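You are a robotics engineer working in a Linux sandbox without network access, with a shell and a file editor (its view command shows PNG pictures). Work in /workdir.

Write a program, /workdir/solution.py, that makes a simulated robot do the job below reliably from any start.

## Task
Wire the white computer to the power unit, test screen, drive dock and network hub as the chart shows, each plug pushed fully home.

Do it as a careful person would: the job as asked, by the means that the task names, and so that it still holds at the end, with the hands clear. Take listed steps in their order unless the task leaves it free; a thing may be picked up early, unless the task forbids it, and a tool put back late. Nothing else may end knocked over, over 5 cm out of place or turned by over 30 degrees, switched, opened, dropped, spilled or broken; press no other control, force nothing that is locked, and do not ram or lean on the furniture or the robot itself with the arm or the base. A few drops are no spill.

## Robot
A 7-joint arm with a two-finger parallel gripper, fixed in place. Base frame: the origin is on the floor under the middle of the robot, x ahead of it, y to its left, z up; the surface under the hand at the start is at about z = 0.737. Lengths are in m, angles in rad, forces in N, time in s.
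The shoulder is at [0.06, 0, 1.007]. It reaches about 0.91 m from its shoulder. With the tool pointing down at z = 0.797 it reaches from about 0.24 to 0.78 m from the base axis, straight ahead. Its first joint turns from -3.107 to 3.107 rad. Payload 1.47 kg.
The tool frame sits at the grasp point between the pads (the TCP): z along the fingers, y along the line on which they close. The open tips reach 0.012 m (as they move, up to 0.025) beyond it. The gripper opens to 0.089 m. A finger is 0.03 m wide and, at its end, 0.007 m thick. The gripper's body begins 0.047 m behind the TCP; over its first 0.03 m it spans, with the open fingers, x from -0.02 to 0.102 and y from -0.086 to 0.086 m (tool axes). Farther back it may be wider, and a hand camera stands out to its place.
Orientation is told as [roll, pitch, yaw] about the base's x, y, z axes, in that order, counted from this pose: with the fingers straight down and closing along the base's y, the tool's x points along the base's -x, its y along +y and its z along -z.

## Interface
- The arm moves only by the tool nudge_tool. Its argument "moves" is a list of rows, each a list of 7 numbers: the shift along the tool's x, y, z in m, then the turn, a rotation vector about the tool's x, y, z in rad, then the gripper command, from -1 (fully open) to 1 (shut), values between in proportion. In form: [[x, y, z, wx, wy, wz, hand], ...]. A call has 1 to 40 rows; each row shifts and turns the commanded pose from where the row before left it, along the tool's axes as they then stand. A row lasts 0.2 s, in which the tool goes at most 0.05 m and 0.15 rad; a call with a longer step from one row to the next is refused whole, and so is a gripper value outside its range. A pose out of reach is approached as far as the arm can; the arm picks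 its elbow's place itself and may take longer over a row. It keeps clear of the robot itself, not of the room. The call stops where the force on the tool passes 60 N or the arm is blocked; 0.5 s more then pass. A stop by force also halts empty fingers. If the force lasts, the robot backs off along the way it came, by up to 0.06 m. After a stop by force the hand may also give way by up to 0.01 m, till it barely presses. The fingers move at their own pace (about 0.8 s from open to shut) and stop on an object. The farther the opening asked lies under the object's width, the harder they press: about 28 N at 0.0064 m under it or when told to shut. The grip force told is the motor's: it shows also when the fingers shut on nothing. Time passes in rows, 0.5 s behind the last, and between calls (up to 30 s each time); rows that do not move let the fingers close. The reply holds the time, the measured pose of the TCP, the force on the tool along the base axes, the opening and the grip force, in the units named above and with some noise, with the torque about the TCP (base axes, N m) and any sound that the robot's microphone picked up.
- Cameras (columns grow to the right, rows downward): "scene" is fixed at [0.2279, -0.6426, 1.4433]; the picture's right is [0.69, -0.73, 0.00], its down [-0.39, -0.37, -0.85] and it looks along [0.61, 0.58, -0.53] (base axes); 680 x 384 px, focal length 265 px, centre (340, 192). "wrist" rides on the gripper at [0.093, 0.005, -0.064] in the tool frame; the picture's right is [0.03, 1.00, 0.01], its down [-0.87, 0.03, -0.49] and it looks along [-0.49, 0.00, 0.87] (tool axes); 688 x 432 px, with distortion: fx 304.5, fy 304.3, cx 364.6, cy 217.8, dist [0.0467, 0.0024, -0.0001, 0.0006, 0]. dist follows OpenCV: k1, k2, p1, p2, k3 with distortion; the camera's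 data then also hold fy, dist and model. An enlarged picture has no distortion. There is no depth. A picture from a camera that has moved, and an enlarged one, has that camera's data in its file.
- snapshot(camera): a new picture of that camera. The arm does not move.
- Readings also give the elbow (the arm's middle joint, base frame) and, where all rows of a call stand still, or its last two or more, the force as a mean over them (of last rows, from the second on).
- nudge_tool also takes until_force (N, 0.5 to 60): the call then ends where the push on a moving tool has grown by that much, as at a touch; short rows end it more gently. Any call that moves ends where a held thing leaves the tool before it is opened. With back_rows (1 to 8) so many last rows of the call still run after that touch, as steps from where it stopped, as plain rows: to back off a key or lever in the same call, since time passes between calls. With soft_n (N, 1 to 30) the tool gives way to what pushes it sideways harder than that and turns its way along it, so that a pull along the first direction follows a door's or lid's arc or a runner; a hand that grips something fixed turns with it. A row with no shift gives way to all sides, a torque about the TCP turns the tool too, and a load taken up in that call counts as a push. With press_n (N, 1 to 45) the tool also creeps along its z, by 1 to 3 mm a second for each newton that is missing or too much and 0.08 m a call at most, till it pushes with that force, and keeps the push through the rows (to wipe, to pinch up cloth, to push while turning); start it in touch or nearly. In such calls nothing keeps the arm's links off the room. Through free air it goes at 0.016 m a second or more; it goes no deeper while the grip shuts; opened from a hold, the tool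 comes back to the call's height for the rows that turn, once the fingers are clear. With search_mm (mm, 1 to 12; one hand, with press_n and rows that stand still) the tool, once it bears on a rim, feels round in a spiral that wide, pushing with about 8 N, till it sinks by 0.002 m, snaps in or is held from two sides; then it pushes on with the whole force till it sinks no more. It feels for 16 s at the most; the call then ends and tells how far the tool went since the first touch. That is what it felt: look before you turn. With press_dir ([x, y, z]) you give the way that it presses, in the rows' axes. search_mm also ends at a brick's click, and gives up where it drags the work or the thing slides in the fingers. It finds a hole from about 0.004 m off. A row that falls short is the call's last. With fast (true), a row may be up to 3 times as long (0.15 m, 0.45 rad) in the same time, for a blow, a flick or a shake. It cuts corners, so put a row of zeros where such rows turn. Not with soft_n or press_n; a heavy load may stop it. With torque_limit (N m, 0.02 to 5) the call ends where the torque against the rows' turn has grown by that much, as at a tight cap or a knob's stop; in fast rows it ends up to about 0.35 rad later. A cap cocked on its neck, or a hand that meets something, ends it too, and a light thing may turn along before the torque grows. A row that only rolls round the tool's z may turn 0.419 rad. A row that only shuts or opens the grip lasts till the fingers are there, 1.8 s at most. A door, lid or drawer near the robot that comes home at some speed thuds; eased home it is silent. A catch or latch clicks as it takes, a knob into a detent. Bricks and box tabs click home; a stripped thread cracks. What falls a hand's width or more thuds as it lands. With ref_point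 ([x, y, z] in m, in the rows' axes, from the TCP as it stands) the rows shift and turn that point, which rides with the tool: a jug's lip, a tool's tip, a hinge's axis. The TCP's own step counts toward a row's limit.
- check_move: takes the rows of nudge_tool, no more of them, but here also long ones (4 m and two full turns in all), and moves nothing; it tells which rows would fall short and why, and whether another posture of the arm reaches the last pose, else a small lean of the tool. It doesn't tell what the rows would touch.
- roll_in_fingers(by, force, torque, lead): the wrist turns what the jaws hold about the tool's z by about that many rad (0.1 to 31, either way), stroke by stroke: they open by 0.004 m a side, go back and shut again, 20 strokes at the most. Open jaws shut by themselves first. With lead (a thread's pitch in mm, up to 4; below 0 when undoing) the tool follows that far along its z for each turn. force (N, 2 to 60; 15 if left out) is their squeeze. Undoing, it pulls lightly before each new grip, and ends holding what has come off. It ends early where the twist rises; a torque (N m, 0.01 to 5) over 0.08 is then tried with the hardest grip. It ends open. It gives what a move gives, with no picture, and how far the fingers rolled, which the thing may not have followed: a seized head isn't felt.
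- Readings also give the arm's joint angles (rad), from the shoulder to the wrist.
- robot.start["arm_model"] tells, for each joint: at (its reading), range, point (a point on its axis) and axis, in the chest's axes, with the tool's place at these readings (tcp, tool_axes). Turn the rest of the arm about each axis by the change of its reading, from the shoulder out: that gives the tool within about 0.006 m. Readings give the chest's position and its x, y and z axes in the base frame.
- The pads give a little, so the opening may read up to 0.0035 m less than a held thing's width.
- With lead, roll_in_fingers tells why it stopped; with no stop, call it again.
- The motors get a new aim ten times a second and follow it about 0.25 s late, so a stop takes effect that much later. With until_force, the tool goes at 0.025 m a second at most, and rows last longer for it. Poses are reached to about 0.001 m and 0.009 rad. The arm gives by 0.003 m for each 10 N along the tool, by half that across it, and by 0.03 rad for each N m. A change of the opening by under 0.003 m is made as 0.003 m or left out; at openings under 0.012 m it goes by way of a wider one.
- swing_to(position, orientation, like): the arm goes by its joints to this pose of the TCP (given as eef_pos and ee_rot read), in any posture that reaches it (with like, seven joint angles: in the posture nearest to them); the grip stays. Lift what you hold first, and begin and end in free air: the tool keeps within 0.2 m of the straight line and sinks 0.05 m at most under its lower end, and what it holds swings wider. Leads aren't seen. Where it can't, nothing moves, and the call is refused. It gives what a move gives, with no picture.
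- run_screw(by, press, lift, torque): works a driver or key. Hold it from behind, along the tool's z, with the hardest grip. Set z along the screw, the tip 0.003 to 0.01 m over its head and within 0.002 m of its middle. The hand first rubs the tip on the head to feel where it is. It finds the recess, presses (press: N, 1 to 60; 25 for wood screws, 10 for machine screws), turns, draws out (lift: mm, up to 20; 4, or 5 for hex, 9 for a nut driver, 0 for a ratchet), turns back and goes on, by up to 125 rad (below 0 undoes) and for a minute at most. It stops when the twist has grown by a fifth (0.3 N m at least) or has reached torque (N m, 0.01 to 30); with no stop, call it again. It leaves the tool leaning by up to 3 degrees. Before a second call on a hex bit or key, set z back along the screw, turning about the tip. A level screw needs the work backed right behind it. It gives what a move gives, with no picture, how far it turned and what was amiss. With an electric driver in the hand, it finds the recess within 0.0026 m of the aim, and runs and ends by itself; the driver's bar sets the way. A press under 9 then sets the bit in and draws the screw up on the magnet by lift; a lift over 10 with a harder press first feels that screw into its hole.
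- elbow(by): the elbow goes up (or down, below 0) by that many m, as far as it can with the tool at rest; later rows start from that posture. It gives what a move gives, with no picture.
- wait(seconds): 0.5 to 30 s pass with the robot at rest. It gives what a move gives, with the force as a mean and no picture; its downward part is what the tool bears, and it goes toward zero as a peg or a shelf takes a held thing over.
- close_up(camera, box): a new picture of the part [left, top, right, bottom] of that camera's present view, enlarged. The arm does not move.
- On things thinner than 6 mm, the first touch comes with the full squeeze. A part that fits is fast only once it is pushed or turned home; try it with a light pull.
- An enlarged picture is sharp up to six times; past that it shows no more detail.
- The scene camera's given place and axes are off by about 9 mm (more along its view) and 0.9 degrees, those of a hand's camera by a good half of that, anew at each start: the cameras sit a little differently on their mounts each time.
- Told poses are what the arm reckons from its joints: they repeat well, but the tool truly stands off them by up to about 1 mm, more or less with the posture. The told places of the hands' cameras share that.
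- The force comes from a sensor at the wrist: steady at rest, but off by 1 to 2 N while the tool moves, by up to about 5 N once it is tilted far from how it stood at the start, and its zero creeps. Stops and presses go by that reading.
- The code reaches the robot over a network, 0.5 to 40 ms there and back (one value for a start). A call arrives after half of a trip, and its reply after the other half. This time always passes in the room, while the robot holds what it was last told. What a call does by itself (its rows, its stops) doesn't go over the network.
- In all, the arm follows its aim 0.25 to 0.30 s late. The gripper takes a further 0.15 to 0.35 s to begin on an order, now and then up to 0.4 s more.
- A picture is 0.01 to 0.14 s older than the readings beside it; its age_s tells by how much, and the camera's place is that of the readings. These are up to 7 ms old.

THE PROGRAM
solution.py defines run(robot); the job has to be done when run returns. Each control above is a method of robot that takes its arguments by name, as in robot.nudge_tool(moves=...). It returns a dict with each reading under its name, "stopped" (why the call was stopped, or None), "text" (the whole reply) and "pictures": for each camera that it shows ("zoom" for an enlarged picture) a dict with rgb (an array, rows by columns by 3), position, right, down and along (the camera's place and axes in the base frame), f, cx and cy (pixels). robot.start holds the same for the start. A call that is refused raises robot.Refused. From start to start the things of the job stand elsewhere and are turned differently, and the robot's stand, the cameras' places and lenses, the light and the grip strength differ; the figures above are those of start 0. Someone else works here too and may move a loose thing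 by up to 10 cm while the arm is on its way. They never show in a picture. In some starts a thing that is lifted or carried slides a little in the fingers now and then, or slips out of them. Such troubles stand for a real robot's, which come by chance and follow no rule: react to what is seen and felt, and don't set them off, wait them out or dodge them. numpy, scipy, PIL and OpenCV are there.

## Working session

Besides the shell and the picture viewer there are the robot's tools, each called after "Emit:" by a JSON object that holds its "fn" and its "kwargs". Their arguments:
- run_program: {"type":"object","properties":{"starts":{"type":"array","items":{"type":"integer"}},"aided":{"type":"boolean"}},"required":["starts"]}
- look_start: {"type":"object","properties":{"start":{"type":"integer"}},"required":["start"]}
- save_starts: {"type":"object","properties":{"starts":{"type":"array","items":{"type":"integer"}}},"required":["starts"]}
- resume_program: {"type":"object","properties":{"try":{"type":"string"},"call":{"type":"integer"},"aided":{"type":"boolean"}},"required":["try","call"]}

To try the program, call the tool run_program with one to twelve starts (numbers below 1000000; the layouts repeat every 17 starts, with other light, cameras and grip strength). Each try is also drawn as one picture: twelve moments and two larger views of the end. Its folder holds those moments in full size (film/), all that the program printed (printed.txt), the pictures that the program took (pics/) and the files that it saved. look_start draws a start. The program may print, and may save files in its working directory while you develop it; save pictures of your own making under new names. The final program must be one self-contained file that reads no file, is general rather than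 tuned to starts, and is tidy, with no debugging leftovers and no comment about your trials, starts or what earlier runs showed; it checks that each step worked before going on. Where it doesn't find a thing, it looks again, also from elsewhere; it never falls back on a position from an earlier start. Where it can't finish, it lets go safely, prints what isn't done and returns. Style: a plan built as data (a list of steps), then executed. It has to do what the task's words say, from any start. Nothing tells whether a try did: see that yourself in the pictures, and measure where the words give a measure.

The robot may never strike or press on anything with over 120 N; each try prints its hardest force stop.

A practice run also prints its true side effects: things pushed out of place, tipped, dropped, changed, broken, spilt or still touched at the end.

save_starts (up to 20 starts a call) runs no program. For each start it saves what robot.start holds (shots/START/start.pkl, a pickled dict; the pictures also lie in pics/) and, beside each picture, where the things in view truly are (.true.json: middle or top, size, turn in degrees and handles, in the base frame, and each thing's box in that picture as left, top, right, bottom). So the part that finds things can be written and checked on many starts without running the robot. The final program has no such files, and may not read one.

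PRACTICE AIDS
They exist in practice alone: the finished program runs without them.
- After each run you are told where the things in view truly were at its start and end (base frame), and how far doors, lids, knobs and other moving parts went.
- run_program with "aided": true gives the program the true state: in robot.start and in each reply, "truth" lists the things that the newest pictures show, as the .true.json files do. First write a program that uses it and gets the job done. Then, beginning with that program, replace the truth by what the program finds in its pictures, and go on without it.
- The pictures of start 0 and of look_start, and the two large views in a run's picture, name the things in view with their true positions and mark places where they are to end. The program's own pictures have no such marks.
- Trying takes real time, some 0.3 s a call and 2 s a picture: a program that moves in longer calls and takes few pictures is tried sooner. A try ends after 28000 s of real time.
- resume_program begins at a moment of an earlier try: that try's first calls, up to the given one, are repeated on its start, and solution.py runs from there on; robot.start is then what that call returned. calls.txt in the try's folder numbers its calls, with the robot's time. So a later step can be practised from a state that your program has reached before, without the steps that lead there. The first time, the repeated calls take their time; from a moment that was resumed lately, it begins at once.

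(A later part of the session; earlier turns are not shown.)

View /workdir/view/m.png

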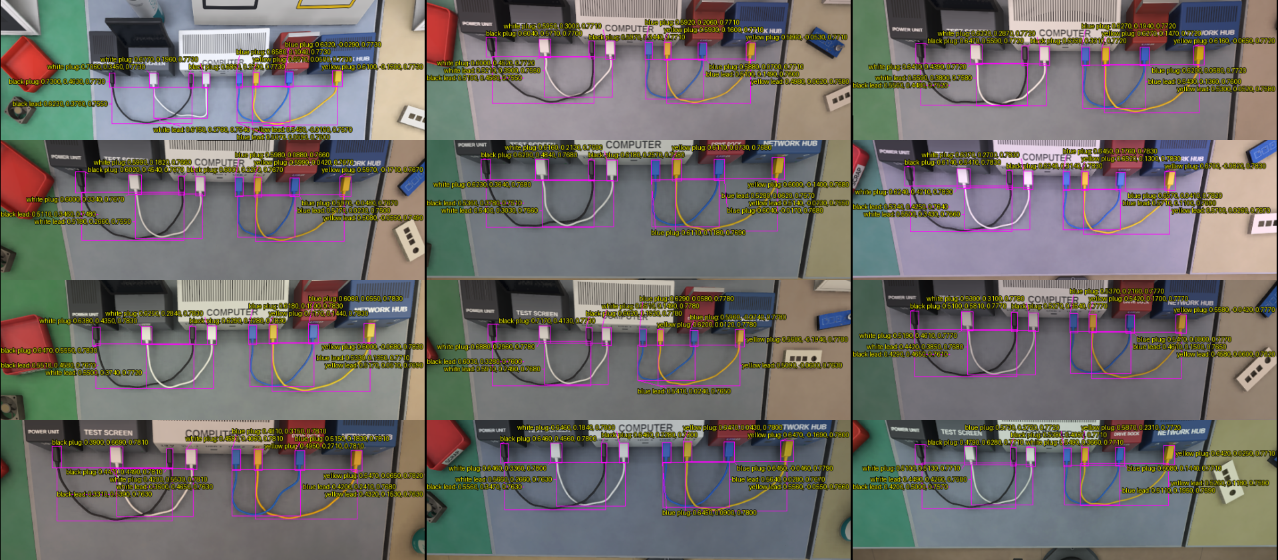

